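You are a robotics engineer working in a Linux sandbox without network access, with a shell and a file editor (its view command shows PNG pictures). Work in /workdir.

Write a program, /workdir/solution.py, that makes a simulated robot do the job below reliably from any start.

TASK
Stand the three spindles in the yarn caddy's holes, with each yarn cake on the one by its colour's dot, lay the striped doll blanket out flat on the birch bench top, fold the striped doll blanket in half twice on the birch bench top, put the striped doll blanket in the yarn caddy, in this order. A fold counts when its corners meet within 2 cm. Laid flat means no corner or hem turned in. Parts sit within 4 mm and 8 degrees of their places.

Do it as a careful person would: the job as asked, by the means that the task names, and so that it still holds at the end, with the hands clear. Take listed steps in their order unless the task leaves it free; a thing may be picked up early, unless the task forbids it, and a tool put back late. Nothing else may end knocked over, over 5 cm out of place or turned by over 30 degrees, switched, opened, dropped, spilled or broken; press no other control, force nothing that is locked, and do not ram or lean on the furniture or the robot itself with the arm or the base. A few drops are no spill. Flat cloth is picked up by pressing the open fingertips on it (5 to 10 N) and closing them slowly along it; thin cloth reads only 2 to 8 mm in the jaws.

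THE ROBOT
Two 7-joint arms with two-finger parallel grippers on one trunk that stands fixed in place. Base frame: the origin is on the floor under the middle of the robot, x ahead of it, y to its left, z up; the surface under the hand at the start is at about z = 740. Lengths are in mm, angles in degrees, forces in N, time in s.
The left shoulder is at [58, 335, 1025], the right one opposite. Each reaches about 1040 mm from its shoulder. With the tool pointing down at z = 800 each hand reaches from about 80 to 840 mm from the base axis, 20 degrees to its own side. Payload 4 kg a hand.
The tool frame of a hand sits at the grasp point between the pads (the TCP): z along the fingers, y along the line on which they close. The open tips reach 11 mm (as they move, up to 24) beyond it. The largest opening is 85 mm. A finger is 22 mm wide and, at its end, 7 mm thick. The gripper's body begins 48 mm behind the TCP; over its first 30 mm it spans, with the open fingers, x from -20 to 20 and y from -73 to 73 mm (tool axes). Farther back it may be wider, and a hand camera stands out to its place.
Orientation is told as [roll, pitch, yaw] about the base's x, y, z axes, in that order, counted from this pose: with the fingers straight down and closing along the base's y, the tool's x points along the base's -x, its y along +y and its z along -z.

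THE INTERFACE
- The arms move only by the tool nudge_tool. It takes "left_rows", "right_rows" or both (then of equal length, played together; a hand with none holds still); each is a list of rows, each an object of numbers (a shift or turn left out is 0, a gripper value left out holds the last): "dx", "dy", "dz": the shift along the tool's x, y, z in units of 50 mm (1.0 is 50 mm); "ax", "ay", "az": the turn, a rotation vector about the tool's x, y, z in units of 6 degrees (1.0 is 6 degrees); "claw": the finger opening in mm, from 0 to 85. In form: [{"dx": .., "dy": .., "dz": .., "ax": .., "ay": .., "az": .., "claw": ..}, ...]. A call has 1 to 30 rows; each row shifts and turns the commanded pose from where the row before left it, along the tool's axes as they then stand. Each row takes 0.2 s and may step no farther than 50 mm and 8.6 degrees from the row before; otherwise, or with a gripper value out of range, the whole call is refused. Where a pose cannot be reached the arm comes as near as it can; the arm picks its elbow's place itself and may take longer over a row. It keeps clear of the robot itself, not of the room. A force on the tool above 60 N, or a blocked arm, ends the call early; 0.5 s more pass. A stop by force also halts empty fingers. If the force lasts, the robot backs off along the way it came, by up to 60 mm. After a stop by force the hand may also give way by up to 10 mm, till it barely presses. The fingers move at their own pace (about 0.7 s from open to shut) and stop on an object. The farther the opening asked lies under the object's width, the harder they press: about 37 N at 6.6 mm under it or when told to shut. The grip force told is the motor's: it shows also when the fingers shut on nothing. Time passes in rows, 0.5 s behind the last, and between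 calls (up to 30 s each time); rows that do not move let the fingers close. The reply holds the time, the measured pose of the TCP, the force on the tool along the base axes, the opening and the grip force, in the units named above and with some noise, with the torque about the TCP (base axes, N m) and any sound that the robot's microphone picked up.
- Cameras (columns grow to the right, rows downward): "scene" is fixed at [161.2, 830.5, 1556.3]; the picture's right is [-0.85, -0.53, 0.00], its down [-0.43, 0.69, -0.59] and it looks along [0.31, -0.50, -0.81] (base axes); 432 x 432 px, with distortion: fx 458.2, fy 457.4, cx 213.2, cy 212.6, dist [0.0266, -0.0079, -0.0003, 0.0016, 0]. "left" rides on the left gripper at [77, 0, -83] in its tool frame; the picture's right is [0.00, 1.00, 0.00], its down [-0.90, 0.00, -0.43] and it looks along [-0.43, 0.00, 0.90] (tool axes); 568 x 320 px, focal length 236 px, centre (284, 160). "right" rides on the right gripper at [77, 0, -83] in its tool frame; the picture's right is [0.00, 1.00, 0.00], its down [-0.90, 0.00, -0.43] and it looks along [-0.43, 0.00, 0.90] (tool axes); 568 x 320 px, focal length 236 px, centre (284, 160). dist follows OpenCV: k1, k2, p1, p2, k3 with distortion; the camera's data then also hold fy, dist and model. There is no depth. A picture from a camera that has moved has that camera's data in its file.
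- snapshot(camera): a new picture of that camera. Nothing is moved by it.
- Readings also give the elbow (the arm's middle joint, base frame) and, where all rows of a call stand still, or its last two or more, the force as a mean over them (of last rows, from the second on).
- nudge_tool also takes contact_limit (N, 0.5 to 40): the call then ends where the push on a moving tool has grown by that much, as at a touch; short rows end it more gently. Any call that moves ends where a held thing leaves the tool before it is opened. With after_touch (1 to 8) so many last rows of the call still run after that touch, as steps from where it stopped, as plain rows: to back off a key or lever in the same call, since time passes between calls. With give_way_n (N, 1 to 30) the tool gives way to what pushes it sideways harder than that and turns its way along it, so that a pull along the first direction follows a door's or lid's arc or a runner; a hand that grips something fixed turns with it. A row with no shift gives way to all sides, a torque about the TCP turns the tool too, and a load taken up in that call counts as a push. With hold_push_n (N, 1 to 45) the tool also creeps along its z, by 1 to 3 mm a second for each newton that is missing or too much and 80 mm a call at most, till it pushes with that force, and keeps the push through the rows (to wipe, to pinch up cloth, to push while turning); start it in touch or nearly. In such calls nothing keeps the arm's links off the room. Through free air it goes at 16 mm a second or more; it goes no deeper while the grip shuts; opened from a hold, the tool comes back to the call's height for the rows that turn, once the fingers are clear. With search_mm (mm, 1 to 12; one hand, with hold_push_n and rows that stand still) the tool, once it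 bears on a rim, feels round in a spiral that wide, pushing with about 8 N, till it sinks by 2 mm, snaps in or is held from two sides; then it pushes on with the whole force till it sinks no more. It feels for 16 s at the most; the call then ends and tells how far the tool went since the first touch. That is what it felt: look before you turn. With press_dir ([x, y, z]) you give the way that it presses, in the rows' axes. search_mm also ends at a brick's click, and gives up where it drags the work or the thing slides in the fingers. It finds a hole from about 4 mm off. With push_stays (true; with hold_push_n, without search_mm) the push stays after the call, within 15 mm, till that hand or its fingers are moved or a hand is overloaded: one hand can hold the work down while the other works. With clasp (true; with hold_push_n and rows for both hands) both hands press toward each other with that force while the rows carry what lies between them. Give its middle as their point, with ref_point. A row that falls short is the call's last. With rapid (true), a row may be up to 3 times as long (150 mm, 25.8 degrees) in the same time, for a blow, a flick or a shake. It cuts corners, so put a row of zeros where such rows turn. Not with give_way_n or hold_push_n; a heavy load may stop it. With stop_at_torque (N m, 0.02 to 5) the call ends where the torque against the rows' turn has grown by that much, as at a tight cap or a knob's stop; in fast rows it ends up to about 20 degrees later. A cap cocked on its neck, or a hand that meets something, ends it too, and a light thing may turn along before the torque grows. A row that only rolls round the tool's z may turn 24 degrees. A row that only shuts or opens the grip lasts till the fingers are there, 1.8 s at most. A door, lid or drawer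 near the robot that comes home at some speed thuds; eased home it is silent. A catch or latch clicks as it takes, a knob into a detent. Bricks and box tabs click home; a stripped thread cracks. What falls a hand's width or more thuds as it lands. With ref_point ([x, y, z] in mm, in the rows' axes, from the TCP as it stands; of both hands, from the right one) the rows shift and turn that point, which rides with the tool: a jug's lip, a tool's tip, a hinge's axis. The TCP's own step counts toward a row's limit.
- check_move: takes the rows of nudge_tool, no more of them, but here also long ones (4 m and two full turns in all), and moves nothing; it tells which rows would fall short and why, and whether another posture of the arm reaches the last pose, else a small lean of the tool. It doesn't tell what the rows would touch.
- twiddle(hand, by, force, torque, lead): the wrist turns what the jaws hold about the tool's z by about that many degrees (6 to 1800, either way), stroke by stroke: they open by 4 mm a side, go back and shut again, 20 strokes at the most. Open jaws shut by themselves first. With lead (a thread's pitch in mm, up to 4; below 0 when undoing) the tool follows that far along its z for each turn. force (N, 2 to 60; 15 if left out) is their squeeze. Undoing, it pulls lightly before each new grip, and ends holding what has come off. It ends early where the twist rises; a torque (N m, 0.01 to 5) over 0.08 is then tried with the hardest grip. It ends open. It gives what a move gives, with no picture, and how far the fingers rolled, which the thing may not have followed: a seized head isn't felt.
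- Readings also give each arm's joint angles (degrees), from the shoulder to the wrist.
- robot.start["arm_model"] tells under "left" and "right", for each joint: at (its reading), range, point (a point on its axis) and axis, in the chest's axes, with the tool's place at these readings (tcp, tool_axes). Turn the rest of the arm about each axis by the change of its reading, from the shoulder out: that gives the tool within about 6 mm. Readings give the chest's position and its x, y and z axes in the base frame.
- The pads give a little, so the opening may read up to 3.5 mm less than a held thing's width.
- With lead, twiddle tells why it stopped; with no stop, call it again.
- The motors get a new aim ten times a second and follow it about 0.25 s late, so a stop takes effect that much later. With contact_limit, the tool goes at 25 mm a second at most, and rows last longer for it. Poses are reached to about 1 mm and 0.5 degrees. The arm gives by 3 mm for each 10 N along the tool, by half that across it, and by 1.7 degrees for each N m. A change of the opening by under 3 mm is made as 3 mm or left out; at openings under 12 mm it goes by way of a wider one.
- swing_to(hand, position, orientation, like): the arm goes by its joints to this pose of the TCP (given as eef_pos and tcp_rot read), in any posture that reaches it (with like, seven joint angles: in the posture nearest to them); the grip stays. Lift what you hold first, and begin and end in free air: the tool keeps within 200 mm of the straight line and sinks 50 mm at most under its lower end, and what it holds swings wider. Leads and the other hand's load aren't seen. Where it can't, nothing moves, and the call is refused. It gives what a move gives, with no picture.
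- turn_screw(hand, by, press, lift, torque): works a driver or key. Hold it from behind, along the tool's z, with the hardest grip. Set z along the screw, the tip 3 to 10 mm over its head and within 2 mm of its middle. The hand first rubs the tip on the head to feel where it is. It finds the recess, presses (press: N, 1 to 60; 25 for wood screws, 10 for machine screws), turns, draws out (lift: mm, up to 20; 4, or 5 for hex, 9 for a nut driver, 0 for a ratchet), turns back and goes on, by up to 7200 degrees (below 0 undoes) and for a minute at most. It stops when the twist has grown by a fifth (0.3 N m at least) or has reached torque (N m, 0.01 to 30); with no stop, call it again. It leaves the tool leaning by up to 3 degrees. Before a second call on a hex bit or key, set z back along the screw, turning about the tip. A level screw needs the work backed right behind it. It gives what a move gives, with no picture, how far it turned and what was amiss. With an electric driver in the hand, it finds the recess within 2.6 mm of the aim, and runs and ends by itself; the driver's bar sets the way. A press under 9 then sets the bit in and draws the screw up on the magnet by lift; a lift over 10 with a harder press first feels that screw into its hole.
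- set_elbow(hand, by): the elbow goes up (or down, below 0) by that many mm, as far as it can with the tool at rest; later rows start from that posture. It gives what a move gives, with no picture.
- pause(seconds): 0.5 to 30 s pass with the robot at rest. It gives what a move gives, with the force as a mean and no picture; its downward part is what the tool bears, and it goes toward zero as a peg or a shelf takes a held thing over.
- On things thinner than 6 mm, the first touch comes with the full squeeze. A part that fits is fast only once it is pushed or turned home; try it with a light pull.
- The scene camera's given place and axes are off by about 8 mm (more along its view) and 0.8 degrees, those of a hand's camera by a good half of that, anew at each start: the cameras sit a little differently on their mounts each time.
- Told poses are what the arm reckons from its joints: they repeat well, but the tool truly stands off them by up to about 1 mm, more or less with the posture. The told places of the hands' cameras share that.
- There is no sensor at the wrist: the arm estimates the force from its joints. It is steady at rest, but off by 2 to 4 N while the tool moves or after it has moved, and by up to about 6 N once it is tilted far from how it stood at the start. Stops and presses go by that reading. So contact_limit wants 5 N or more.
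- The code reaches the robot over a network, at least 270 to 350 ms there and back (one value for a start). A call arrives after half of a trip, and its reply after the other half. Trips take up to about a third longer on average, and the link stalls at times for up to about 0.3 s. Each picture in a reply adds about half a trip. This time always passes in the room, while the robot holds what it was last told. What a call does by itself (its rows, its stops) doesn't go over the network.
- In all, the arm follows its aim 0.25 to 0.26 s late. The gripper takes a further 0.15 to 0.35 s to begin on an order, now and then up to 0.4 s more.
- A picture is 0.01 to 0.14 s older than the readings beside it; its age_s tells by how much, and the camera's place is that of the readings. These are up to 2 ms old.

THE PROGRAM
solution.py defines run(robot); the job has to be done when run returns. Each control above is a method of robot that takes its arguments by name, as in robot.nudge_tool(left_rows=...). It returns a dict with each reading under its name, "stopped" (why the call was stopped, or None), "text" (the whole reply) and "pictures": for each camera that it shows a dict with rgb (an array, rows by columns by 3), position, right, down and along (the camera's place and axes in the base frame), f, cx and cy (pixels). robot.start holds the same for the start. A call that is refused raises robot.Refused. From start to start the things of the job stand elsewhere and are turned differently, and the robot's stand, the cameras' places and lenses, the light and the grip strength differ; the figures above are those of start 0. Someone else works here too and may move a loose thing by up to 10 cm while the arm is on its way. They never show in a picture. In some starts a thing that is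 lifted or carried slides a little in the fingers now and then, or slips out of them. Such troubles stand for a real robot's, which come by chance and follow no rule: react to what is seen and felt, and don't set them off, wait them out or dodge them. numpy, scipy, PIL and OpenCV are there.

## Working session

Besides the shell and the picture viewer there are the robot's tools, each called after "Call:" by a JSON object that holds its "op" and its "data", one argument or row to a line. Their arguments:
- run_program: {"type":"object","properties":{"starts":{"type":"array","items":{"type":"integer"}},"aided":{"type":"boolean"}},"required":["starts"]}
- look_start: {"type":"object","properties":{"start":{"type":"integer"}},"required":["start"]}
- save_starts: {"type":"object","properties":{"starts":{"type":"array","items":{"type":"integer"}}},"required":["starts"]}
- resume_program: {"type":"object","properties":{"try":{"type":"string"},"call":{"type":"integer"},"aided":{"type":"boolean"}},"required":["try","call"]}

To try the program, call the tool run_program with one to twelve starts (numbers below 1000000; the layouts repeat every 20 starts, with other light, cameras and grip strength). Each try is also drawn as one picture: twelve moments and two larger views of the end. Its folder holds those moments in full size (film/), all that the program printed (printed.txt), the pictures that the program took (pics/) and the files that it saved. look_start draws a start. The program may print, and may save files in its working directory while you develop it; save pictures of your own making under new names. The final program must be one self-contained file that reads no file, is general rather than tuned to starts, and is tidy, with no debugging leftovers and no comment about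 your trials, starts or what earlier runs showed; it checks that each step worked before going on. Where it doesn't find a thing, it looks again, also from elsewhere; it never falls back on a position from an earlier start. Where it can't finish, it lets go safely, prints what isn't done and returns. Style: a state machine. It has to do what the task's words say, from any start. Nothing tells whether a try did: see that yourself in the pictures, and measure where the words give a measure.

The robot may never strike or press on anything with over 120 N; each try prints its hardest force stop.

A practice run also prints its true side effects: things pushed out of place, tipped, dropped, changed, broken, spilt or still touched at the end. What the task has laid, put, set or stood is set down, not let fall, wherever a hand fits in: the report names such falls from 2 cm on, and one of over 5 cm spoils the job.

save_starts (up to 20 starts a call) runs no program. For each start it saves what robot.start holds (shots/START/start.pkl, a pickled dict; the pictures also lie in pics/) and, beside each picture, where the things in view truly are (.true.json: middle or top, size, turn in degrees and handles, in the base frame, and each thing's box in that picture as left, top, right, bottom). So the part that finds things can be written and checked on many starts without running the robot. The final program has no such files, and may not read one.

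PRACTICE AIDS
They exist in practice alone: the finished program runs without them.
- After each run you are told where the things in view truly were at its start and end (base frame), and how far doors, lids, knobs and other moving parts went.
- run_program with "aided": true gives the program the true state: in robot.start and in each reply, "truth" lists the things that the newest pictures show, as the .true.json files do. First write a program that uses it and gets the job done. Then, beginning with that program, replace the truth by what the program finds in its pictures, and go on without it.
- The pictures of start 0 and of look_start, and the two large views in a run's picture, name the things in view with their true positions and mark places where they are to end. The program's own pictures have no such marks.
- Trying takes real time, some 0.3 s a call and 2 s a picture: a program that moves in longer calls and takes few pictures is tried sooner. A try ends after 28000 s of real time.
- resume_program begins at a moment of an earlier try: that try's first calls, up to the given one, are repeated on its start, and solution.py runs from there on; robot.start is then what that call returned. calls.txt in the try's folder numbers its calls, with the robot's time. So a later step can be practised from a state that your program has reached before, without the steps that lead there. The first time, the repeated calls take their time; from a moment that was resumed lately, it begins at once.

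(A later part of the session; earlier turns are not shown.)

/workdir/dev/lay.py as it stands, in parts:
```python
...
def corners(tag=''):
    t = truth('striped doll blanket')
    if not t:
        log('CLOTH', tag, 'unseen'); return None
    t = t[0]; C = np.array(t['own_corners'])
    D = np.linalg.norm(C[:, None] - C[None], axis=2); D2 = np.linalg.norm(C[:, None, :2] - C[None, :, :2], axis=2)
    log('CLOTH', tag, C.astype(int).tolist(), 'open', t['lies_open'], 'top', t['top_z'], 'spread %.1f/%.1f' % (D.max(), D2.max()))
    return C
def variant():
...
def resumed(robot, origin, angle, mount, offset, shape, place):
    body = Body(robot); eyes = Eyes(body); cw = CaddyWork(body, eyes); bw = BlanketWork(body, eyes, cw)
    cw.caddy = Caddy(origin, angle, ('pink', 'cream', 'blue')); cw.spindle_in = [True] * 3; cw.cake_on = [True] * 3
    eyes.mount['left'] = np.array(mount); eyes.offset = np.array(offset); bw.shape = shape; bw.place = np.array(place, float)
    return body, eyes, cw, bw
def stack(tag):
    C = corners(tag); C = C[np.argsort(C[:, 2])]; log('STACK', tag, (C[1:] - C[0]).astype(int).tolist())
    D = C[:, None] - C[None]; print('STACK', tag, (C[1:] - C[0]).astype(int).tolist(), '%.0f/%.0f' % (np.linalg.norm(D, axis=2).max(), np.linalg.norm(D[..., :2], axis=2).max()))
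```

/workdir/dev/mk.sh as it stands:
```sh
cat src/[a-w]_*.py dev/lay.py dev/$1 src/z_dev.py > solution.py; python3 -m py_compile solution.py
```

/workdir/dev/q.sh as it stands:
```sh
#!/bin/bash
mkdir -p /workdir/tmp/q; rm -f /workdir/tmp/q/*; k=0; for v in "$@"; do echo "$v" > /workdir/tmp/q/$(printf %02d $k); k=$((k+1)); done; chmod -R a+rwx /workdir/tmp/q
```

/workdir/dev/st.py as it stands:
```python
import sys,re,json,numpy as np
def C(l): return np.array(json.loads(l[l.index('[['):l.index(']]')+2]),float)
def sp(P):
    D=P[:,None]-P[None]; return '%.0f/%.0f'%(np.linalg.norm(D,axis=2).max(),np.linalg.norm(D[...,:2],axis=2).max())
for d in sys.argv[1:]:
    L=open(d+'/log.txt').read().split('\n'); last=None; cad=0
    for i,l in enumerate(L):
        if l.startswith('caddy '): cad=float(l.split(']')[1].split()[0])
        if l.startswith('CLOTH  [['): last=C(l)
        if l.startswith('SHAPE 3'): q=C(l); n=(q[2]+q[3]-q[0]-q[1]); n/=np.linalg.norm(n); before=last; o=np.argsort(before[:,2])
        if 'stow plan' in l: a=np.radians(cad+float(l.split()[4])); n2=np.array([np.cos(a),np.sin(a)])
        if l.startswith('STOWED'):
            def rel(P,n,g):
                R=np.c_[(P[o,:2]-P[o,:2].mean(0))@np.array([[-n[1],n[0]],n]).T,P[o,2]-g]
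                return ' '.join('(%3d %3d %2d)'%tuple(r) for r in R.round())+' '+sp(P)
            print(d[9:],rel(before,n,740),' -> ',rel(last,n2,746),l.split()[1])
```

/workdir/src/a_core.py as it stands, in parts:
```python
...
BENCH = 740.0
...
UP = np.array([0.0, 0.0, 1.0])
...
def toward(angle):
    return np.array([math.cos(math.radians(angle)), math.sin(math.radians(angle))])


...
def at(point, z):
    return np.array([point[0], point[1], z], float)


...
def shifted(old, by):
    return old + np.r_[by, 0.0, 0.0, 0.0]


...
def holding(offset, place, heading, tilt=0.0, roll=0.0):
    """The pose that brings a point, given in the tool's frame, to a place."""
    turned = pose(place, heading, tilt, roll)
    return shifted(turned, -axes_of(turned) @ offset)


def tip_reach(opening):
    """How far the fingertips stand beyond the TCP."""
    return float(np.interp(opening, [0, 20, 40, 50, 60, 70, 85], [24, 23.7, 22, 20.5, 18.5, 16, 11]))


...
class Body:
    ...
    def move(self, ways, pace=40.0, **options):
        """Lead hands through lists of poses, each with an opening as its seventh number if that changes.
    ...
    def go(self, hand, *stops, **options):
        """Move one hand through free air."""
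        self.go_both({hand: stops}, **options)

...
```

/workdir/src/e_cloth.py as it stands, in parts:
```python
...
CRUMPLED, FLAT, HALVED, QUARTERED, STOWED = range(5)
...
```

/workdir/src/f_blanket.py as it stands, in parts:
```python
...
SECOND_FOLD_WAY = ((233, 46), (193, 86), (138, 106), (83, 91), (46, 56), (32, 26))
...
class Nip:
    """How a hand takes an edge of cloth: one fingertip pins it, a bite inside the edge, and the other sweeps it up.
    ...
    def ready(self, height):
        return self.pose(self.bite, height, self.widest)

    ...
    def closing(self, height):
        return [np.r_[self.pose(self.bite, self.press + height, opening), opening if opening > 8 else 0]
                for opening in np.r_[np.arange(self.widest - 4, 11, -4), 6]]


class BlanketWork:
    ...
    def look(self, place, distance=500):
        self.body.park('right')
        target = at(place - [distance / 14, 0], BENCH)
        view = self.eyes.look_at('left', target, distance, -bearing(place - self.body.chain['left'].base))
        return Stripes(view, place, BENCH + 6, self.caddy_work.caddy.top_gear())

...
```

Call:
{"op": "resume_program", "data": {
  "try": "026_start110",
  "call": 165,
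  "aided": true
}}

```text
start 110: the program ran to its end; ended at 388 s after 11 calls; force stops 0; side effects: none; picture: runs/040_start110/film.png
truly, at the start (base frame, mm): caddy spindle middle [451.0, 552.0, 752.0], turned -132.0 degrees; yarn cake middle [481.0, 445.0, 766.0], turned 48.0 degrees; caddy spindle middle [411.0, 507.0, 752.0], turned -132.0 degrees; yarn cake middle [427.0, 385.0, 766.0], turned 48.0 degrees; caddy spindle middle [371.0, 462.0, 752.0], turned -132.0 degrees; yarn cake middle [534.0, 505.0, 766.0], turned 48.0 degrees; striped doll blanket middle [447.0, 21.0, 765.0], its own corners [[462.0, 2.0, 743.0], [462.0, 110.0, 743.0], [402.0, 86.0, 758.0], [377.0, -106.0, 743.0]], 26% lying open; birch bench top top [635.0, 305.0, 740.0], turned -90.0 degrees; yarn caddy top [444.0, 478.0, 746.0], turned -132.0 degrees; yarn caddy middle [477.0, 448.0, 756.0], turned -132.0 degrees
truly, at the end (base frame, mm): caddy spindle middle [618.0, 429.0, 793.0], turned -9.0 degrees; yarn cake middle [618.0, 429.0, 790.0], turned 49.0 degrees; caddy spindle middle [565.0, 370.0, 793.0], turned -10.0 degrees; yarn cake middle [566.0, 370.0, 790.0], turned 48.0 degrees; caddy spindle middle [511.0, 310.0, 793.0], turned -9.0 degrees; yarn cake middle [511.0, 310.0, 790.0], turned 18.0 degrees; striped doll blanket middle [424.0, -32.0, 753.0], its own corners [[344.0, -83.0, 743.0], [340.0, -72.0, 755.0], [346.0, -126.0, 743.0], [342.0, -89.0, 748.0]], 30% lying open; birch bench top top [635.0, 305.0, 740.0], turned -90.0 degrees; yarn caddy top [444.0, 477.0, 746.0], turned -132.0 degrees
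VARIANT STEPS=False
STACK end [[2, -43, 0], [-2, -6, 5], [-4, 11, 12]] 56/54
```

```bash
cd /workdir; d=$(ls -d runs/* | tail -1); cut -c1-170 $d/log.txt; ls $d/pics
```

```text
VARIANT STEPS=False
   #1 snap left
CLOTH pinched [[344, -83, 743], [371, 193, 743], [366, 186, 768], [343, -89, 753]] open 0.49 top 768.0 spread 283.6/283.4
   #2 nudge l [424.4 -54.2 789.   -4.4   0.1   0. ] F [-0.9 -0.3  2. ] o 7.2 34 q [ 69  51  39  89 -37  54 -13] t375/25  
   #3 snap left
CLOTH carried [[344, -83, 743], [377, 6, 771], [347, -29, 777], [342, -89, 750]] open 0.26 top 791.0 spread 103.4/101.2
   #4 nudge l [424.  -54.4 788.2  -4.4   0.1   0. ] F [-0.6  0.2  1. ] o 60.5 0 q [ 69  51  39  89 -37  54 -13] t378/42  
   #5 snap left
CLOTH opened [[344, -83, 743], [340, -72, 756], [338, -74, 792], [342, -89, 749]] open 0.26 top 799.0 spread 50.2/17.1
   #6 nudge l [424.2 -54.5 868.   -4.4   0.1   0. ] F [ 0.2 -1.2 -0.1] o 60.5 0 q [ 71  44  43  85 -32  63 -17] t381/52  
   #7 snap left
CLOTH risen [[344, -83, 743], [340, -72, 755], [346, -126, 743], [342, -89, 748]] open 0.3 top 783.0 spread 55.6/54.3
   #8 nudge l [ 311.9   63.4 1126.2   -9.9   25.     0.1] F [0.8 0.5 0.4] o 85.3 0 q [124 -11  50 103  32  74 -70] t384/58  
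   #9 snap left
   #10 nudge l [ 296.3  -29.8 1166.1   -2.9   25.1    0.3] F [-0.5 -0.9 -0.2] o 85.3 0 q [118  10  55  83  14  80 -62] t387/62  
   #11 snap left
survey [430.5 -34. ] True []
CLOTH  [[344, -83, 743], [340, -72, 755], [346, -126, 743], [342, -89, 748]] open 0.3 top 783.0 spread 55.6/54.3
   shape 2 across [167.2 167.  170.7] along [179.8 120.5 181.7] cut [4.4 0.9 2.3 4.3] filled 0.77
CLOTH end [[344, -83, 743], [340, -72, 755], [346, -126, 743], [342, -89, 748]] open 0.3 top 783.0 spread 55.6/54.3
STACK end [[2, -43, 0], [-2, -6, 5], [-4, 11, 12]]
202_left.json
202_left.png
204_left.json
204_left.png
206_left.json
206_left.png
208_left.json
208_left.png
210_left.json
210_left.png
213_left.json
213_left.png
```

```bash
cd /workdir; python3 - <<'EOF'
from PIL import Image
ims=[Image.open('runs/040_start110/pics/%s_left.png'%n) for n in (202,204,206,208)]
W=Image.new('RGB',(568*2,320*2))
for k,im in enumerate(ims): W.paste(im,((k%2)*568,(k//2)*320))
W.save('tmp/m.png')
EOF
```

```text
(no output)
```

View /workdir/tmp/m.png

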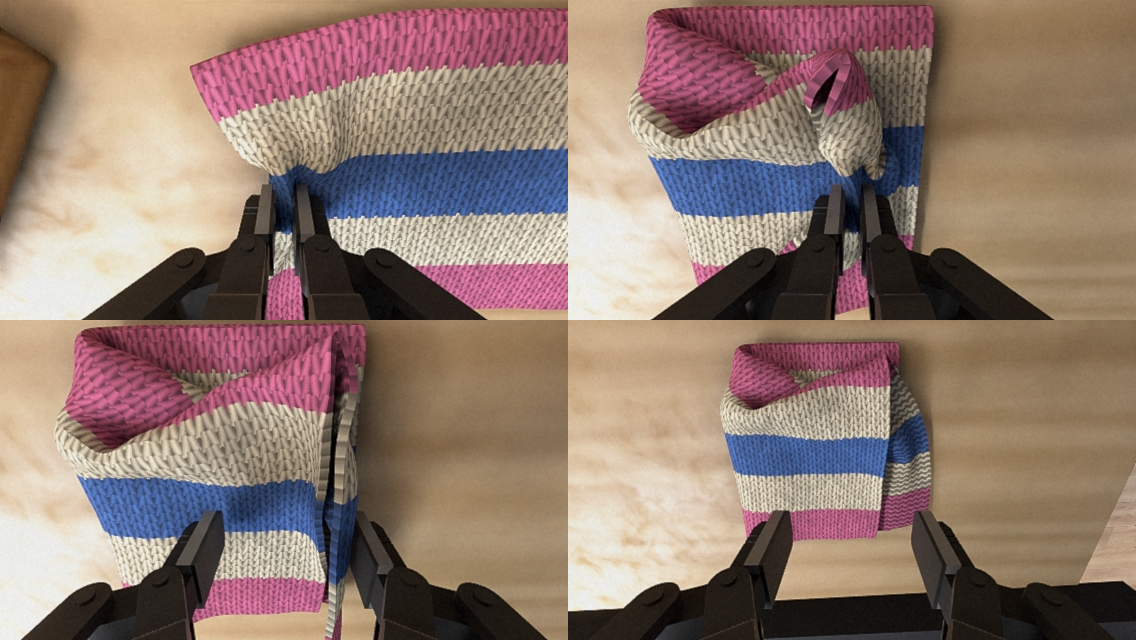

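```bash
cd /workdir; dev/q.sh "STEPS=True"
```

```text
(no output)
```

Call:
{"op": "resume_program", "data": {
  "try": "026_start110",
  "call": 165,
  "aided": true
}}

```text
start 110: the program ran to its end; ended at 392 s after 19 calls; force stops 0; side effects: none; picture: runs/041_start110/film.png
truly, at the start (base frame, mm): caddy spindle middle [451.0, 552.0, 752.0], turned -132.0 degrees; yarn cake middle [481.0, 445.0, 766.0], turned 48.0 degrees; caddy spindle middle [411.0, 507.0, 752.0], turned -132.0 degrees; yarn cake middle [427.0, 385.0, 766.0], turned 48.0 degrees; caddy spindle middle [371.0, 462.0, 752.0], turned -132.0 degrees; yarn cake middle [534.0, 505.0, 766.0], turned 48.0 degrees; striped doll blanket middle [447.0, 21.0, 765.0], its own corners [[462.0, 2.0, 743.0], [462.0, 110.0, 743.0], [402.0, 86.0, 758.0], [377.0, -106.0, 743.0]], 26% lying open; birch bench top top [635.0, 305.0, 740.0], turned -90.0 degrees; yarn caddy top [444.0, 478.0, 746.0], turned -132.0 degrees; yarn caddy middle [477.0, 448.0, 756.0], turned -132.0 degrees
truly, at the end (base frame, mm): caddy spindle middle [618.0, 429.0, 793.0], turned -9.0 degrees; yarn cake middle [618.0, 429.0, 790.0], turned 49.0 degrees; caddy spindle middle [565.0, 370.0, 793.0], turned -10.0 degrees; yarn cake middle [566.0, 370.0, 790.0], turned 48.0 degrees; caddy spindle middle [511.0, 310.0, 793.0], turned -9.0 degrees; yarn cake middle [511.0, 310.0, 790.0], turned 18.0 degrees; striped doll blanket middle [425.0, -27.0, 756.0], its own corners [[344.0, -83.0, 743.0], [372.0, 8.0, 770.0], [351.0, -23.0, 779.0], [342.0, -89.0, 751.0]], 26% lying open; birch bench top top [635.0, 305.0, 740.0], turned -90.0 degrees; yarn caddy top [444.0, 477.0, 746.0],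 turned -132.0 degrees
VARIANT STEPS=True
STACK end [[-2, -6, 8], [28, 91, 27], [7, 60, 36]] 103/102
```

```bash
cd /workdir; d=$(ls -d runs/* | tail -1); grep CLOTH $d/log.txt | cut -c1-170; cat > dev/pics.py <<'EOF'
import sys,glob
from PIL import Image
d=sys.argv[1]; a,b=int(sys.argv[2]),int(sys.argv[3]); cols=int(sys.argv[4]) if len(sys.argv)>4 else 3
fs=sorted(glob.glob(d+'/pics/*.png'))[a:b]; ims=[Image.open(f).crop((64,0,504,320)) for f in fs]
W=Image.new('RGB',(440*cols,320*((len(ims)+cols-1)//cols)))
for k,im in enumerate(ims): W.paste(im,((k%cols)*440,(k//cols)*320))
W.save('/workdir/tmp/m.png')
EOF
python3 dev/pics.py $d 0 9
```

```text
CLOTH pinched [[344, -83, 743], [371, 193, 743], [366, 186, 768], [343, -89, 753]] open 0.49 top 768.0 spread 283.6/283.4
CLOTH way 0 [[344, -83, 743], [380, 189, 762], [363, 179, 789], [343, -89, 753]] open 0.46 top 802.0 spread 280.6/280.5
CLOTH way 1 [[344, -83, 743], [395, 165, 809], [366, 149, 831], [343, -89, 754]] open 0.4 top 843.0 spread 265.0/259.3
CLOTH way 2 [[344, -83, 743], [397, 108, 822], [358, 87, 845], [343, -89, 754]] open 0.32 top 867.0 spread 215.3/204.3
CLOTH way 3 [[344, -83, 743], [396, 52, 805], [355, 32, 824], [343, -89, 753]] open 0.28 top 847.0 spread 159.4/150.6
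CLOTH way 4 [[344, -83, 743], [381, 16, 774], [350, -11, 791], [343, -89, 752]] open 0.26 top 813.0 spread 113.8/111.7
CLOTH way 5 [[344, -83, 743], [378, 7, 771], [351, -23, 775], [342, -89, 750]] open 0.26 top 792.0 spread 104.7/102.5
CLOTH opened [[344, -83, 743], [372, 8, 770], [351, -23, 779], [342, -89, 751]] open 0.26 top 793.0 spread 103.3/101.5
CLOTH risen [[344, -83, 743], [372, 8, 770], [351, -23, 779], [342, -89, 751]] open 0.26 top 793.0 spread 103.3/101.5
CLOTH  [[344, -83, 743], [372, 8, 770], [351, -23, 779], [342, -89, 751]] open 0.26 top 793.0 spread 103.3/101.5
CLOTH end [[344, -83, 743], [372, 8, 770], [351, -23, 779], [342, -89, 751]] open 0.26 top 793.0 spread 103.3/101.5
```

View /workdir/tmp/m.png

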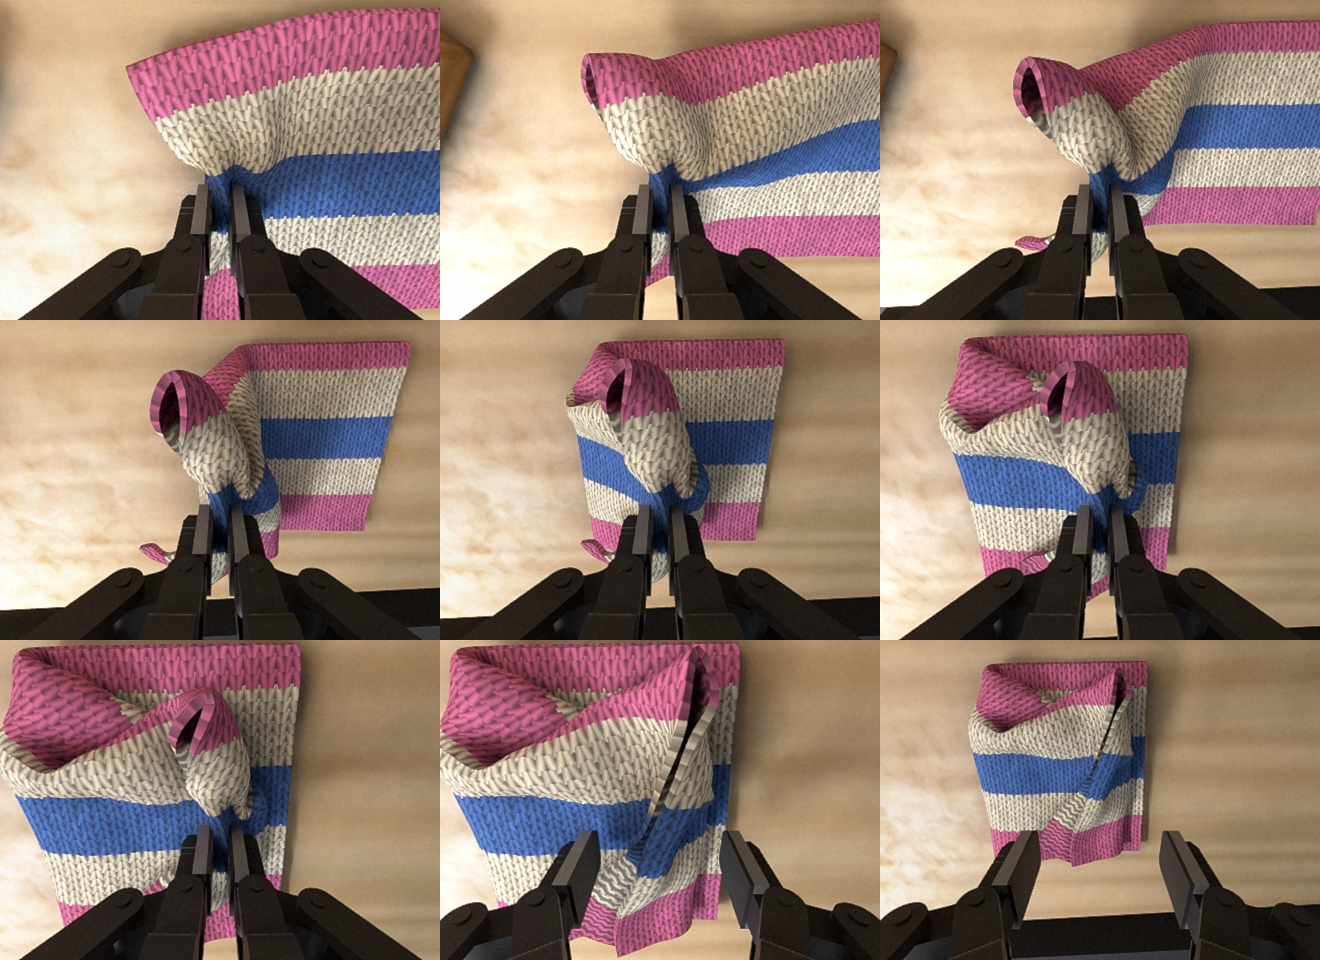

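```bash
cd /workdir; cat > dev/r6.py <<'EOF'
def run(robot):
    variant()
    body, eyes, cw, bw = resumed(robot, [565.4, 369.2], -132.0, [-0.3, 3.8, 6.9, 0.2, 0.2, 0.1], [0.6, 0.2, 0], FLAT, [437, 47])
    leftward = toward(-4.3 + 90)
    nip = Nip('left', [0, 0], leftward, -1); nip.edge += np.array([441.9, 169.9]) - nip.ready(100)[:2]
    body.aim['left'] = nip.closing(0)[-1][:6]
    end = np.array([423.8, -55.3]) - 32 * leftward
    def see(tag):
        eyes.look('left'); corners(tag)
    way = [holding(tip_reach(0) * UP, at(end + back * leftward, BENCH + height), nip.heading, 0, -nip.side * lean) for (back, height), lean in zip(WAY, LEANS)]
    if STEPS:
        body.go('left', *way[:4], pace=25); see('way 3')
        body.go('left', *way[4:], pace=25)
    else:
        body.go('left', *way, pace=25)
    see('carried')
    body.move({'left': [np.r_[shifted(body.aim['left'], share * at(-FLICK * leftward, LIFT)), OPEN * share] for share in (0.25, 0.5, 0.75, 1, 1, 1)]}); see('opened')
    body.go('left', shifted(body.aim['left'], at(-AWAY * leftward, 80))); see('risen'); stack('end')
STEPS = True; WAY = SECOND_FOLD_WAY; LEANS = (0,) * 6; FLICK = 0; LIFT = 0; OPEN = 60; AWAY = 0
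EOF
dev/q.sh "LEANS=(0,15,35,45,45,40); LIFT=15; OPEN=50; AWAY=50" "LEANS=(0,15,35,45,25,0)"; sh dev/mk.sh r6.py
```

```text
(no output)
```

Call:
{"op": "resume_program", "data": {
  "try": "026_start110",
  "call": 165,
  "aided": true
}}

```text
start 110: the program ran to its end; ended at 381 s after 7 calls; force stops 0; side effects: none; picture: runs/042_start110/film.png
truly, at the start (base frame, mm): caddy spindle middle [451.0, 552.0, 752.0], turned -132.0 degrees; yarn cake middle [481.0, 445.0, 766.0], turned 48.0 degrees; caddy spindle middle [411.0, 507.0, 752.0], turned -132.0 degrees; yarn cake middle [427.0, 385.0, 766.0], turned 48.0 degrees; caddy spindle middle [371.0, 462.0, 752.0], turned -132.0 degrees; yarn cake middle [534.0, 505.0, 766.0], turned 48.0 degrees; striped doll blanket middle [447.0, 21.0, 765.0], its own corners [[462.0, 2.0, 743.0], [462.0, 110.0, 743.0], [402.0, 86.0, 758.0], [377.0, -106.0, 743.0]], 26% lying open; birch bench top top [635.0, 305.0, 740.0], turned -90.0 degrees; yarn caddy top [444.0, 478.0, 746.0], turned -132.0 degrees; yarn caddy middle [477.0, 448.0, 756.0], turned -132.0 degrees
truly, at the end (base frame, mm): caddy spindle middle [618.0, 429.0, 793.0], turned -9.0 degrees; yarn cake middle [618.0, 429.0, 790.0], turned 49.0 degrees; caddy spindle middle [565.0, 370.0, 793.0], turned -10.0 degrees; yarn cake middle [566.0, 370.0, 790.0], turned 48.0 degrees; caddy spindle middle [511.0, 310.0, 793.0], turned -9.0 degrees; yarn cake middle [511.0, 310.0, 790.0], turned 18.0 degrees; striped doll blanket middle [426.0, -21.0, 753.0], its own corners [[344.0, -83.0, 743.0], [347.0, -67.0, 756.0], [392.0, -68.0, 753.0], [343.0, -89.0, 752.0]], 27% lying open; birch bench top top [635.0, 305.0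, 740.0], turned -90.0 degrees; yarn caddy top [444.0, 477.0, 746.0], turned -132.0 degrees; orange jumper middle [663.0, -287.0, 769.0], its own corners (two of the hem, then the upper outer ends) [[769.0, -294.0, 744.0], [565.0, -357.0, 743.0], [609.0, -298.0, 743.0], [660.0, -236.0, 743.0]], the middle of its top edge [694.0, -341.0, 741.0], 17% lying open
VARIANT LEANS=(0,15,35,45,45,40); LIFT=15; OPEN=50; AWAY=50
Traceback (most recent call last):
  File "solution.py", line 1703, in run
    try: _run(PX)
         ~~~~^^^^
  File "solution.py", line 1660, in run
    body.go('left', shifted(body.aim['left'], at(-AWAY * leftward, 80))); see('risen'); stack('end')
    ~~~~~~~^^^^^^^^^^^^^^^^^^^^^^^^^^^^^^^^^^^^^^^^^^^^^^^^^^^^^^^^^^^^^
  File "solution.py", line 274, in go
    self.go_both({hand: stops}, **options)
    ~~~~~~~~~~~~^^^^^^^^^^^^^^^^^^^^^^^^^^
  File "solution.py", line 279, in go_both
    raise Setback(f'a move ended early: {stopped}')
<run_path>.Setback: a move ended early: out of reach
```

Call:
{"op": "resume_program", "data": {
  "try": "026_start110",
  "call": 165,
  "aided": true
}}

```text
start 110: the program ran to its end; ended at 383 s after 8 calls; force stops 0; side effects: none; picture: runs/043_start110/film.png
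truly, at the start (base frame, mm): caddy spindle middle [451.0, 552.0, 752.0], turned -132.0 degrees; yarn cake middle [481.0, 445.0, 766.0], turned 48.0 degrees; caddy spindle middle [411.0, 507.0, 752.0], turned -132.0 degrees; yarn cake middle [427.0, 385.0, 766.0], turned 48.0 degrees; caddy spindle middle [371.0, 462.0, 752.0], turned -132.0 degrees; yarn cake middle [534.0, 505.0, 766.0], turned 48.0 degrees; striped doll blanket middle [447.0, 21.0, 765.0], its own corners [[462.0, 2.0, 743.0], [462.0, 110.0, 743.0], [402.0, 86.0, 758.0], [377.0, -106.0, 743.0]], 26% lying open; birch bench top top [635.0, 305.0, 740.0], turned -90.0 degrees; yarn caddy top [444.0, 478.0, 746.0], turned -132.0 degrees; yarn caddy middle [477.0, 448.0, 756.0], turned -132.0 degrees
truly, at the end (base frame, mm): caddy spindle middle [618.0, 429.0, 793.0], turned -9.0 degrees; yarn cake middle [618.0, 429.0, 790.0], turned 49.0 degrees; caddy spindle middle [565.0, 370.0, 793.0], turned -10.0 degrees; yarn cake middle [566.0, 370.0, 790.0], turned 48.0 degrees; caddy spindle middle [511.0, 310.0, 793.0], turned -9.0 degrees; yarn cake middle [511.0, 310.0, 790.0], turned 18.0 degrees; striped doll blanket middle [425.0, -25.0, 752.0], its own corners [[344.0, -85.0, 743.0], [344.0, -72.0, 758.0], [381.0, -78.0, 753.0], [343.0, -92.0, 754.0]], 26% lying open; birch bench top top [635.0, 305.0, 740.0], turned -90.0 degrees; yarn caddy top [444.0, 477.0, 746.0], turned -132.0 degrees; orange jumper middle [663.0, -287.0, 769.0], its own corners (two of the hem, then the upper outer ends) [[769.0, -294.0, 744.0], [565.0, -357.0, 743.0], [609.0, -298.0, 743.0], [660.0, -236.0, 743.0]], the middle of its top edge [694.0, -341.0, 741.0], 17% lying open
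VARIANT LEANS=(0,15,35,45,25,0)
STACK end [[37, 7, 10], [-1, -7, 11], [0, 13, 15]] 41/40
```

```bash
cd /workdir; cat > dev/pics.py <<'EOF'
import sys,glob
from PIL import Image
a,b,cols=map(int,sys.argv[1:4]); fs=[f for d in sys.argv[4:] for f in sorted(glob.glob(d+'/pics/*.png'))[a:b]]; ims=[Image.open(f).crop((84,0,484,320)).resize((350,280)) for f in fs]
W=Image.new('RGB',(350*cols,280*((len(ims)+cols-1)//cols)))
for k,im in enumerate(ims): W.paste(im,((k%cols)*350,(k//cols)*280))
W.save('/workdir/tmp/m.png')
EOF
ds=$(ls -d runs/* | tail -2); for d in $ds; do grep CLOTH $d/log.txt | cut -c1-170; done; python3 dev/pics.py 0 4 4 $ds
```

```text
CLOTH way 3 [[344, -83, 743], [366, 43, 830], [413, -43, 788], [343, -89, 754]] open 0.29 top 853.0 spread 154.7/134.0
CLOTH carried [[344, -83, 743], [370, -8, 795], [392, -68, 753], [343, -89, 754]] open 0.26 top 801.0 spread 94.9/85.4
CLOTH opened [[344, -83, 743], [347, -67, 756], [392, -68, 753], [343, -89, 752]] open 0.27 top 777.0 spread 53.3/53.3
CLOTH way 3 [[344, -83, 743], [366, 43, 830], [413, -43, 788], [343, -89, 754]] open 0.29 top 853.0 spread 154.7/134.0
CLOTH carried [[343, -85, 743], [378, 4, 770], [382, -78, 753], [343, -92, 754]] open 0.26 top 800.0 spread 103.4/102.2
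CLOTH opened [[344, -85, 743], [344, -72, 760], [381, -78, 753], [343, -92, 754]] open 0.26 top 777.0 spread 40.5/40.5
CLOTH risen [[344, -85, 743], [344, -72, 758], [381, -78, 753], [343, -92, 754]] open 0.26 top 773.0 spread 40.5/40.5
CLOTH end [[344, -85, 743], [344, -72, 758], [381, -78, 753], [343, -92, 754]] open 0.26 top 773.0 spread 40.5/40.5
```

View /workdir/tmp/m.png

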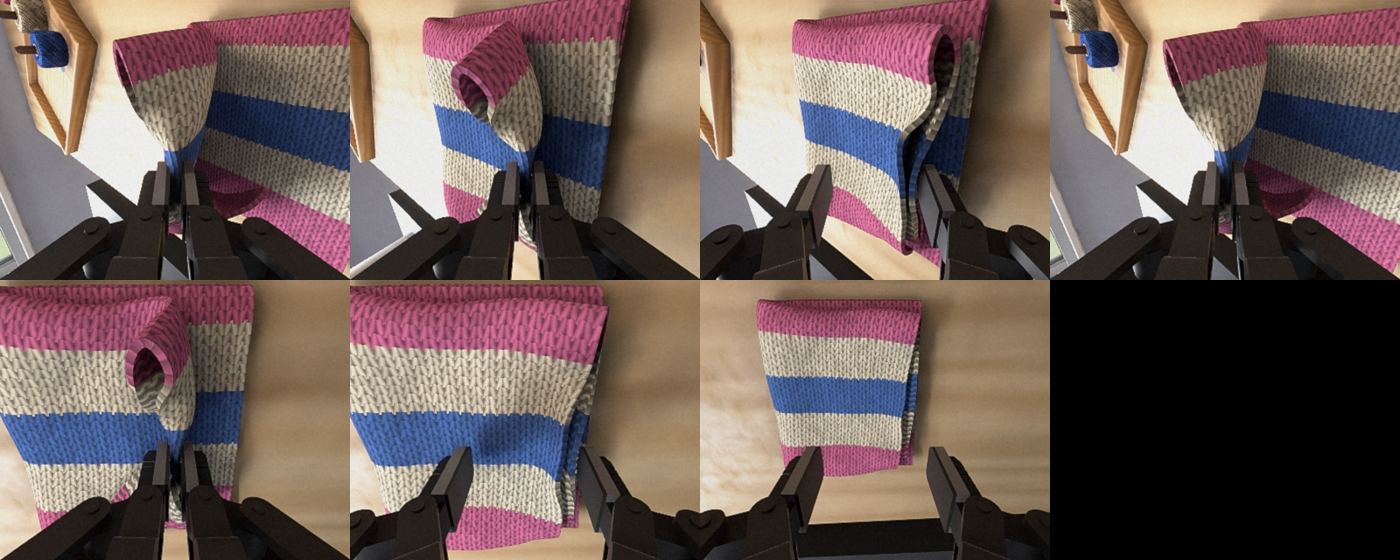

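```bash
cd /workdir; dev/q.sh "LEANS=(0,8,16,18,12,0)" "WAY=((236,60),(200,105),(138,124),(78,106),(40,62),(32,26))"
```

```text
(no output)
```

Call:
{"op": "resume_program", "data": {
  "try": "026_start110",
  "call": 165,
  "aided": true
}}

```text
start 110: the program ran to its end; ended at 382 s after 8 calls; force stops 0; side effects: none; picture: runs/044_start110/film.png
truly, at the start (base frame, mm): caddy spindle middle [451.0, 552.0, 752.0], turned -132.0 degrees; yarn cake middle [481.0, 445.0, 766.0], turned 48.0 degrees; caddy spindle middle [411.0, 507.0, 752.0], turned -132.0 degrees; yarn cake middle [427.0, 385.0, 766.0], turned 48.0 degrees; caddy spindle middle [371.0, 462.0, 752.0], turned -132.0 degrees; yarn cake middle [534.0, 505.0, 766.0], turned 48.0 degrees; striped doll blanket middle [447.0, 21.0, 765.0], its own corners [[462.0, 2.0, 743.0], [462.0, 110.0, 743.0], [402.0, 86.0, 758.0], [377.0, -106.0, 743.0]], 26% lying open; birch bench top top [635.0, 305.0, 740.0], turned -90.0 degrees; yarn caddy top [444.0, 478.0, 746.0], turned -132.0 degrees; yarn caddy middle [477.0, 448.0, 756.0], turned -132.0 degrees
truly, at the end (base frame, mm): caddy spindle middle [618.0, 429.0, 793.0], turned -9.0 degrees; yarn cake middle [618.0, 429.0, 790.0], turned 49.0 degrees; caddy spindle middle [565.0, 370.0, 793.0], turned -10.0 degrees; yarn cake middle [566.0, 370.0, 790.0], turned 48.0 degrees; caddy spindle middle [511.0, 310.0, 793.0], turned -9.0 degrees; yarn cake middle [511.0, 310.0, 790.0], turned 18.0 degrees; striped doll blanket middle [425.0, -24.0, 752.0], its own corners [[344.0, -83.0, 743.0], [339.0, -71.0, 759.0], [340.0, -85.0, 754.0], [342.0, -89.0, 749.0]], 26% lying open; birch bench top top [635.0,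 305.0, 740.0], turned -90.0 degrees; yarn caddy top [444.0, 477.0, 746.0], turned -132.0 degrees; orange jumper middle [663.0, -287.0, 769.0], its own corners (two of the hem, then the upper outer ends) [[769.0, -294.0, 744.0], [565.0, -357.0, 743.0], [609.0, -298.0, 743.0], [660.0, -236.0, 743.0]], the middle of its top edge [694.0, -341.0, 741.0], 17% lying open
VARIANT LEANS=(0,8,16,18,12,0)
STACK end [[-2, -6, 6], [-4, -2, 11], [-5, 12, 16]] 21/18
```

Call:
{"op": "resume_program", "data": {
  "try": "026_start110",
  "call": 165,
  "aided": true
}}

```text
start 110: the program ran to its end; ended at 383 s after 8 calls; force stops 0; side effects: none; picture: runs/045_start110/film.png
truly, at the start (base frame, mm): caddy spindle middle [451.0, 552.0, 752.0], turned -132.0 degrees; yarn cake middle [481.0, 445.0, 766.0], turned 48.0 degrees; caddy spindle middle [411.0, 507.0, 752.0], turned -132.0 degrees; yarn cake middle [427.0, 385.0, 766.0], turned 48.0 degrees; caddy spindle middle [371.0, 462.0, 752.0], turned -132.0 degrees; yarn cake middle [534.0, 505.0, 766.0], turned 48.0 degrees; striped doll blanket middle [447.0, 21.0, 765.0], its own corners [[462.0, 2.0, 743.0], [462.0, 110.0, 743.0], [402.0, 86.0, 758.0], [377.0, -106.0, 743.0]], 26% lying open; birch bench top top [635.0, 305.0, 740.0], turned -90.0 degrees; yarn caddy top [444.0, 478.0, 746.0], turned -132.0 degrees; yarn caddy middle [477.0, 448.0, 756.0], turned -132.0 degrees
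truly, at the end (base frame, mm): caddy spindle middle [618.0, 429.0, 793.0], turned -9.0 degrees; yarn cake middle [618.0, 429.0, 790.0], turned 49.0 degrees; caddy spindle middle [565.0, 370.0, 793.0], turned -10.0 degrees; yarn cake middle [566.0, 370.0, 790.0], turned 48.0 degrees; caddy spindle middle [511.0, 310.0, 793.0], turned -9.0 degrees; yarn cake middle [511.0, 310.0, 790.0], turned 18.0 degrees; striped doll blanket middle [426.0, -26.0, 757.0], its own corners [[344.0, -75.0, 743.0], [390.0, 12.0, 770.0], [343.0, -45.0, 798.0], [343.0, -82.0, 753.0]], 25% lying open; birch bench top top [635.0, 305.0, 740.0], turned -90.0 degrees; yarn caddy top [444.0, 477.0, 746.0], turned -132.0 degrees; orange jumper middle [663.0, -287.0, 769.0], its own corners (two of the hem, then the upper outer ends) [[769.0, -294.0, 744.0], [565.0, -357.0, 743.0], [609.0, -298.0, 743.0], [660.0, -236.0, 743.0]], the middle of its top edge [694.0, -341.0, 741.0], 17% lying open
VARIANT WAY=((236,60),(200,105),(138,124),(78,106),(40,62),(32,26))
STACK end [[-1, -7, 10], [46, 87, 27], [-1, 30, 55]] 106/105
```

```bash
cd /workdir; ds=$(ls -d runs/* | tail -2); for d in $ds; do grep CLOTH $d/log.txt | cut -c1-130 | head -4; done; python3 dev/pics.py 0 4 4 $ds
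```

```text
CLOTH way 3 [[344, -83, 743], [389, 50, 809], [344, -16, 845], [343, -89, 754]] open 0.28 top 855.0 spread 156.4/146.4
CLOTH carried [[344, -83, 743], [375, 4, 768], [342, -69, 783], [343, -89, 753]] open 0.26 top 799.0 spread 99.5/98.4
CLOTH opened [[344, -83, 743], [340, -71, 759], [340, -84, 756], [342, -89, 750]] open 0.26 top 778.0 spread 20.4/18.1
CLOTH risen [[344, -83, 743], [339, -71, 759], [340, -85, 754], [342, -89, 749]] open 0.26 top 778.0 spread 20.8/18.2
CLOTH way 3 [[344, -75, 743], [397, 48, 818], [355, 28, 838], [343, -82, 753]] open 0.25 top 862.0 spread 155.1/140.8
CLOTH carried [[344, -75, 743], [390, 9, 772], [350, -29, 799], [343, -82, 753]] open 0.25 top 799.0 spread 104.2/102.4
CLOTH opened [[344, -75, 743], [380, 14, 770], [342, -45, 797], [343, -82, 753]] open 0.25 top 800.0 spread 104.3/102.9
CLOTH risen [[344, -75, 743], [390, 12, 770], [343, -45, 798], [343, -82, 753]] open 0.25 top 801.0 spread 106.5/105.1
```

View /workdir/tmp/m.png

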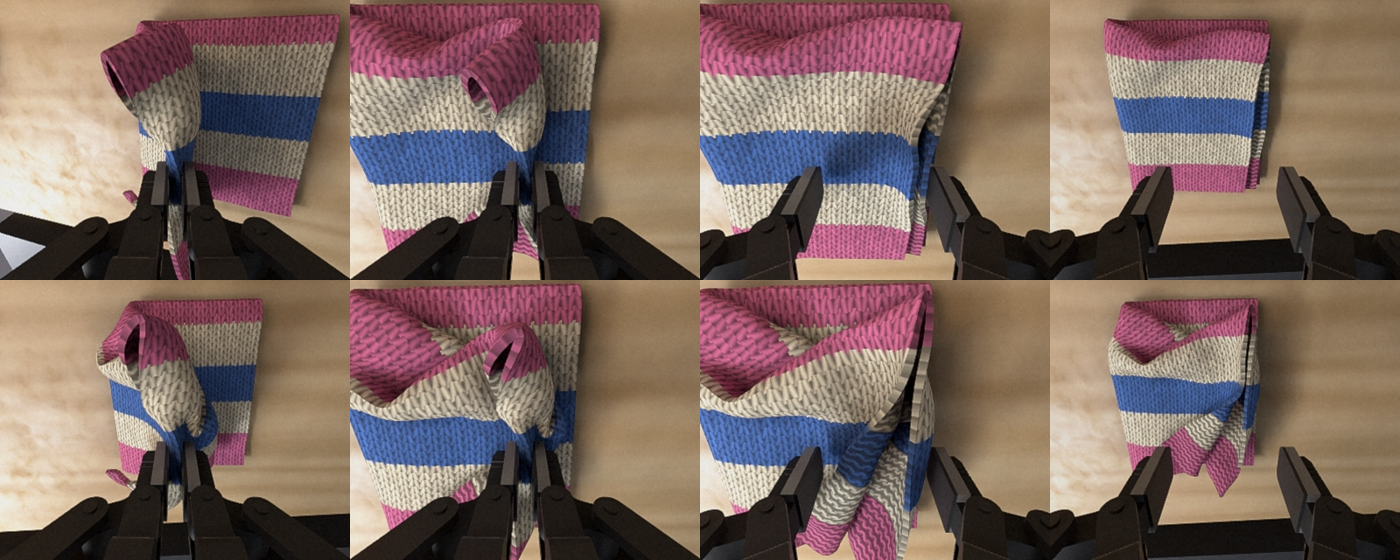

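```bash
cd /workdir; python3 dev/st.py runs/025_* runs/026_* runs/030_* 2>/dev/null | cut -c1-200; ls -d runs/02[0-9]* runs/03[0-5]* | cut -d_ -f1 | uniq -c | tr '\n' ' '; grep -A22 'STATE stow' runs/026_start100/log.txt | cut -c1-170 | head -24
```

```text
start100 (  0   2  3) ( -3   2  8) ( -6  -1 13) (  8  -2 19) 18/14  ->  (  4  10  3) ( -2  -3  3) ( -9  -2  5) (  8  -5 21) 24/17 True
start101 (  5  -3  3) (  3   1  8) (-11   1  8) (  2   1 19) 17/16  ->  (  9   2  3) (  1  -1  6) (-10   0  2) ( -1   0 19) 19/19 True
start102 (  4  -3  3) ( -4   1  7) ( -3  -5 11) (  3   7 21) 21/14  ->  (  6   2  8) ( -2   0  9) ( -2  -9 17) ( -2   7 38) 31/15 True
start103 (  1  -2  3) ( -2   0  9) ( -6   2 14) (  7  -1 19) 17/12  ->  (  2   6  3) ( -3   0  7) ( -4  -5 11) (  5  -1 18) 17/12 True
start104 (  3   0  3) (  1   0  8) ( -9  -1 11) (  4   1 20) 17/14  ->  (  7   1  2) (  1   0  7) (-10  -2  8) (  2   1 18) 18/17 True
start105 (  3   0  3) ( -1  -3  8) ( -6  -4 13) (  5   7 19) 18/16  ->  (  0   6  3) (  2  -9  3) ( -5  -7  7) (  4   9 20) 25/18 True
start107 (  6  -1  3) ( -1  -2  8) ( -7  -5 13) (  3   8 18) 18/16  ->  (  7  12  3) ( -4  -5  3) ( -8  -9  5) (  5   1 24) 26/26 True
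start108 (  0   0  3) ( -5   1  9) ( -4   0 14) ( 10  -1 18) 18/15  ->  (  4  11  3) ( -9  -2  3) ( -5  -4  7) ( 10  -5 16) 23/19 True
      1 runs/020       2 runs/021       8 runs/022      12 runs/023      12 runs/024      12 runs/025      12 runs/026       1 runs/027       1 runs/028       1 runs/029       1 runs/030       1 runs/031       1 runs/032       1 runs/033       1 runs/034       1 runs/035 STATE stow
   #209 nudge l [ 412.7  474.1 1025.8   92.2   25.2    0. ] F [ 2.5 -0.9  2.8] o 85.0 0 q [ 10  10  14 105  25  66 -99] t483/957  
   #210 snap left
   track False 3 moved 0.6 miss 0.56
   stow plan 27 1 0 [ -68. -169.]
   #211 nudge l [351.3  47.  862.5 -89.9  -0.5  11.2] F [ 1.9 -0.3 -0.5] o 56.3 0 q [ 30  27 -28 116  36  39   7] t490/964  
   #212 snap left
   moved? 12534 13702 57
   #213 nudge l [352.4  47.8 787.  -89.8  -0.4  11.1] F [0.6 0.6 0.3] o 56.3 0 q [ 38  35 -18 120  47  26  -5] t492/967  
   #214 nudge l [352.6  47.6 765.3 -89.9  -0.3  11.3] F [-0.5  1.6 10. ] o 57.0 3 q [ 41  38 -13 121  51  22  -9] t494/973  
   #215 nudge l [368.4  47.5 767.6 -89.7  -0.1  28.4] F [-4.4 -0.1 16.1] o 13.3 37 q [ 93  48  47 131  71  -9 -44] t497/988  
   #216 nudge l [368.3  47.5 767.6 -89.7  -0.2  28.4] F [-4.1 -0.1 15.6] o 13.3 38 q [ 93  48  47 131  71  -9 -44] t498/992  
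CLOTH pinched [[350, 3, 743], [355, 3, 781], [349, -7, 759], [345, -1, 753]] open 0.24 top 784.0 spread 38.3/11.7
   #217 nudge l [475.7  47.  944.6 -89.8  -0.5  27.9] F [ 2.3  2.  -2.5] o 11.9 32 q [ 44  21  -2 108  37  37  16] t501/1005  
   #218 nudge l [ 464.7  575.  1010.1   -2.8    0.    28.2] F [ 0.4 -0.1  3.7] o 11.2 29 q [  5  19  26 100  22  55  10] t508/1031  
   #219 nudge l [454.6 592.2 937.2   0.6   0.1  28.4] F [ 0.3 -1.7  0.3] o 11.2 29 q [  3  25  27 106  23  43   4] t510/1038  
   #220 snap left
CLOTH carried [[498, 573, 913], [497, 578, 950], [509, 573, 934], [501, 568, 926]] open 0.11 top 952.0 spread 37.3/13.0
   #221 nudge l [456.8 502.5 780.7   0.7   0.3  28.5] F [ 1.9 -4.4 13.5] o 11.2 29 q [ 17  44  29 117  23  22 -17] t513/1052  
   #222 nudge l [456.9 501.5 783.1   0.7   0.1  28.4] F [ 0.1 -1.3  0.4] o 40.2 0 q [ 16  43  29 117  23  23 -17] t516/1064  
   #223 nudge l [455.3 473.2 883.    0.6   0.1  28.3] F [ 0.5 -0.5  1.9] o 50.4 0 q [ 21  29  29 113  23  40 -14] t518/1070  
STATE survey
   #224 nudge l [ 321.3  547.3 1128.9    2.1   25.4    0.3] F [ 2.3 -0.4 -1.7] o 85.0 0 q [-16 -12  33 106 -13  68  51] t521/1073  
```

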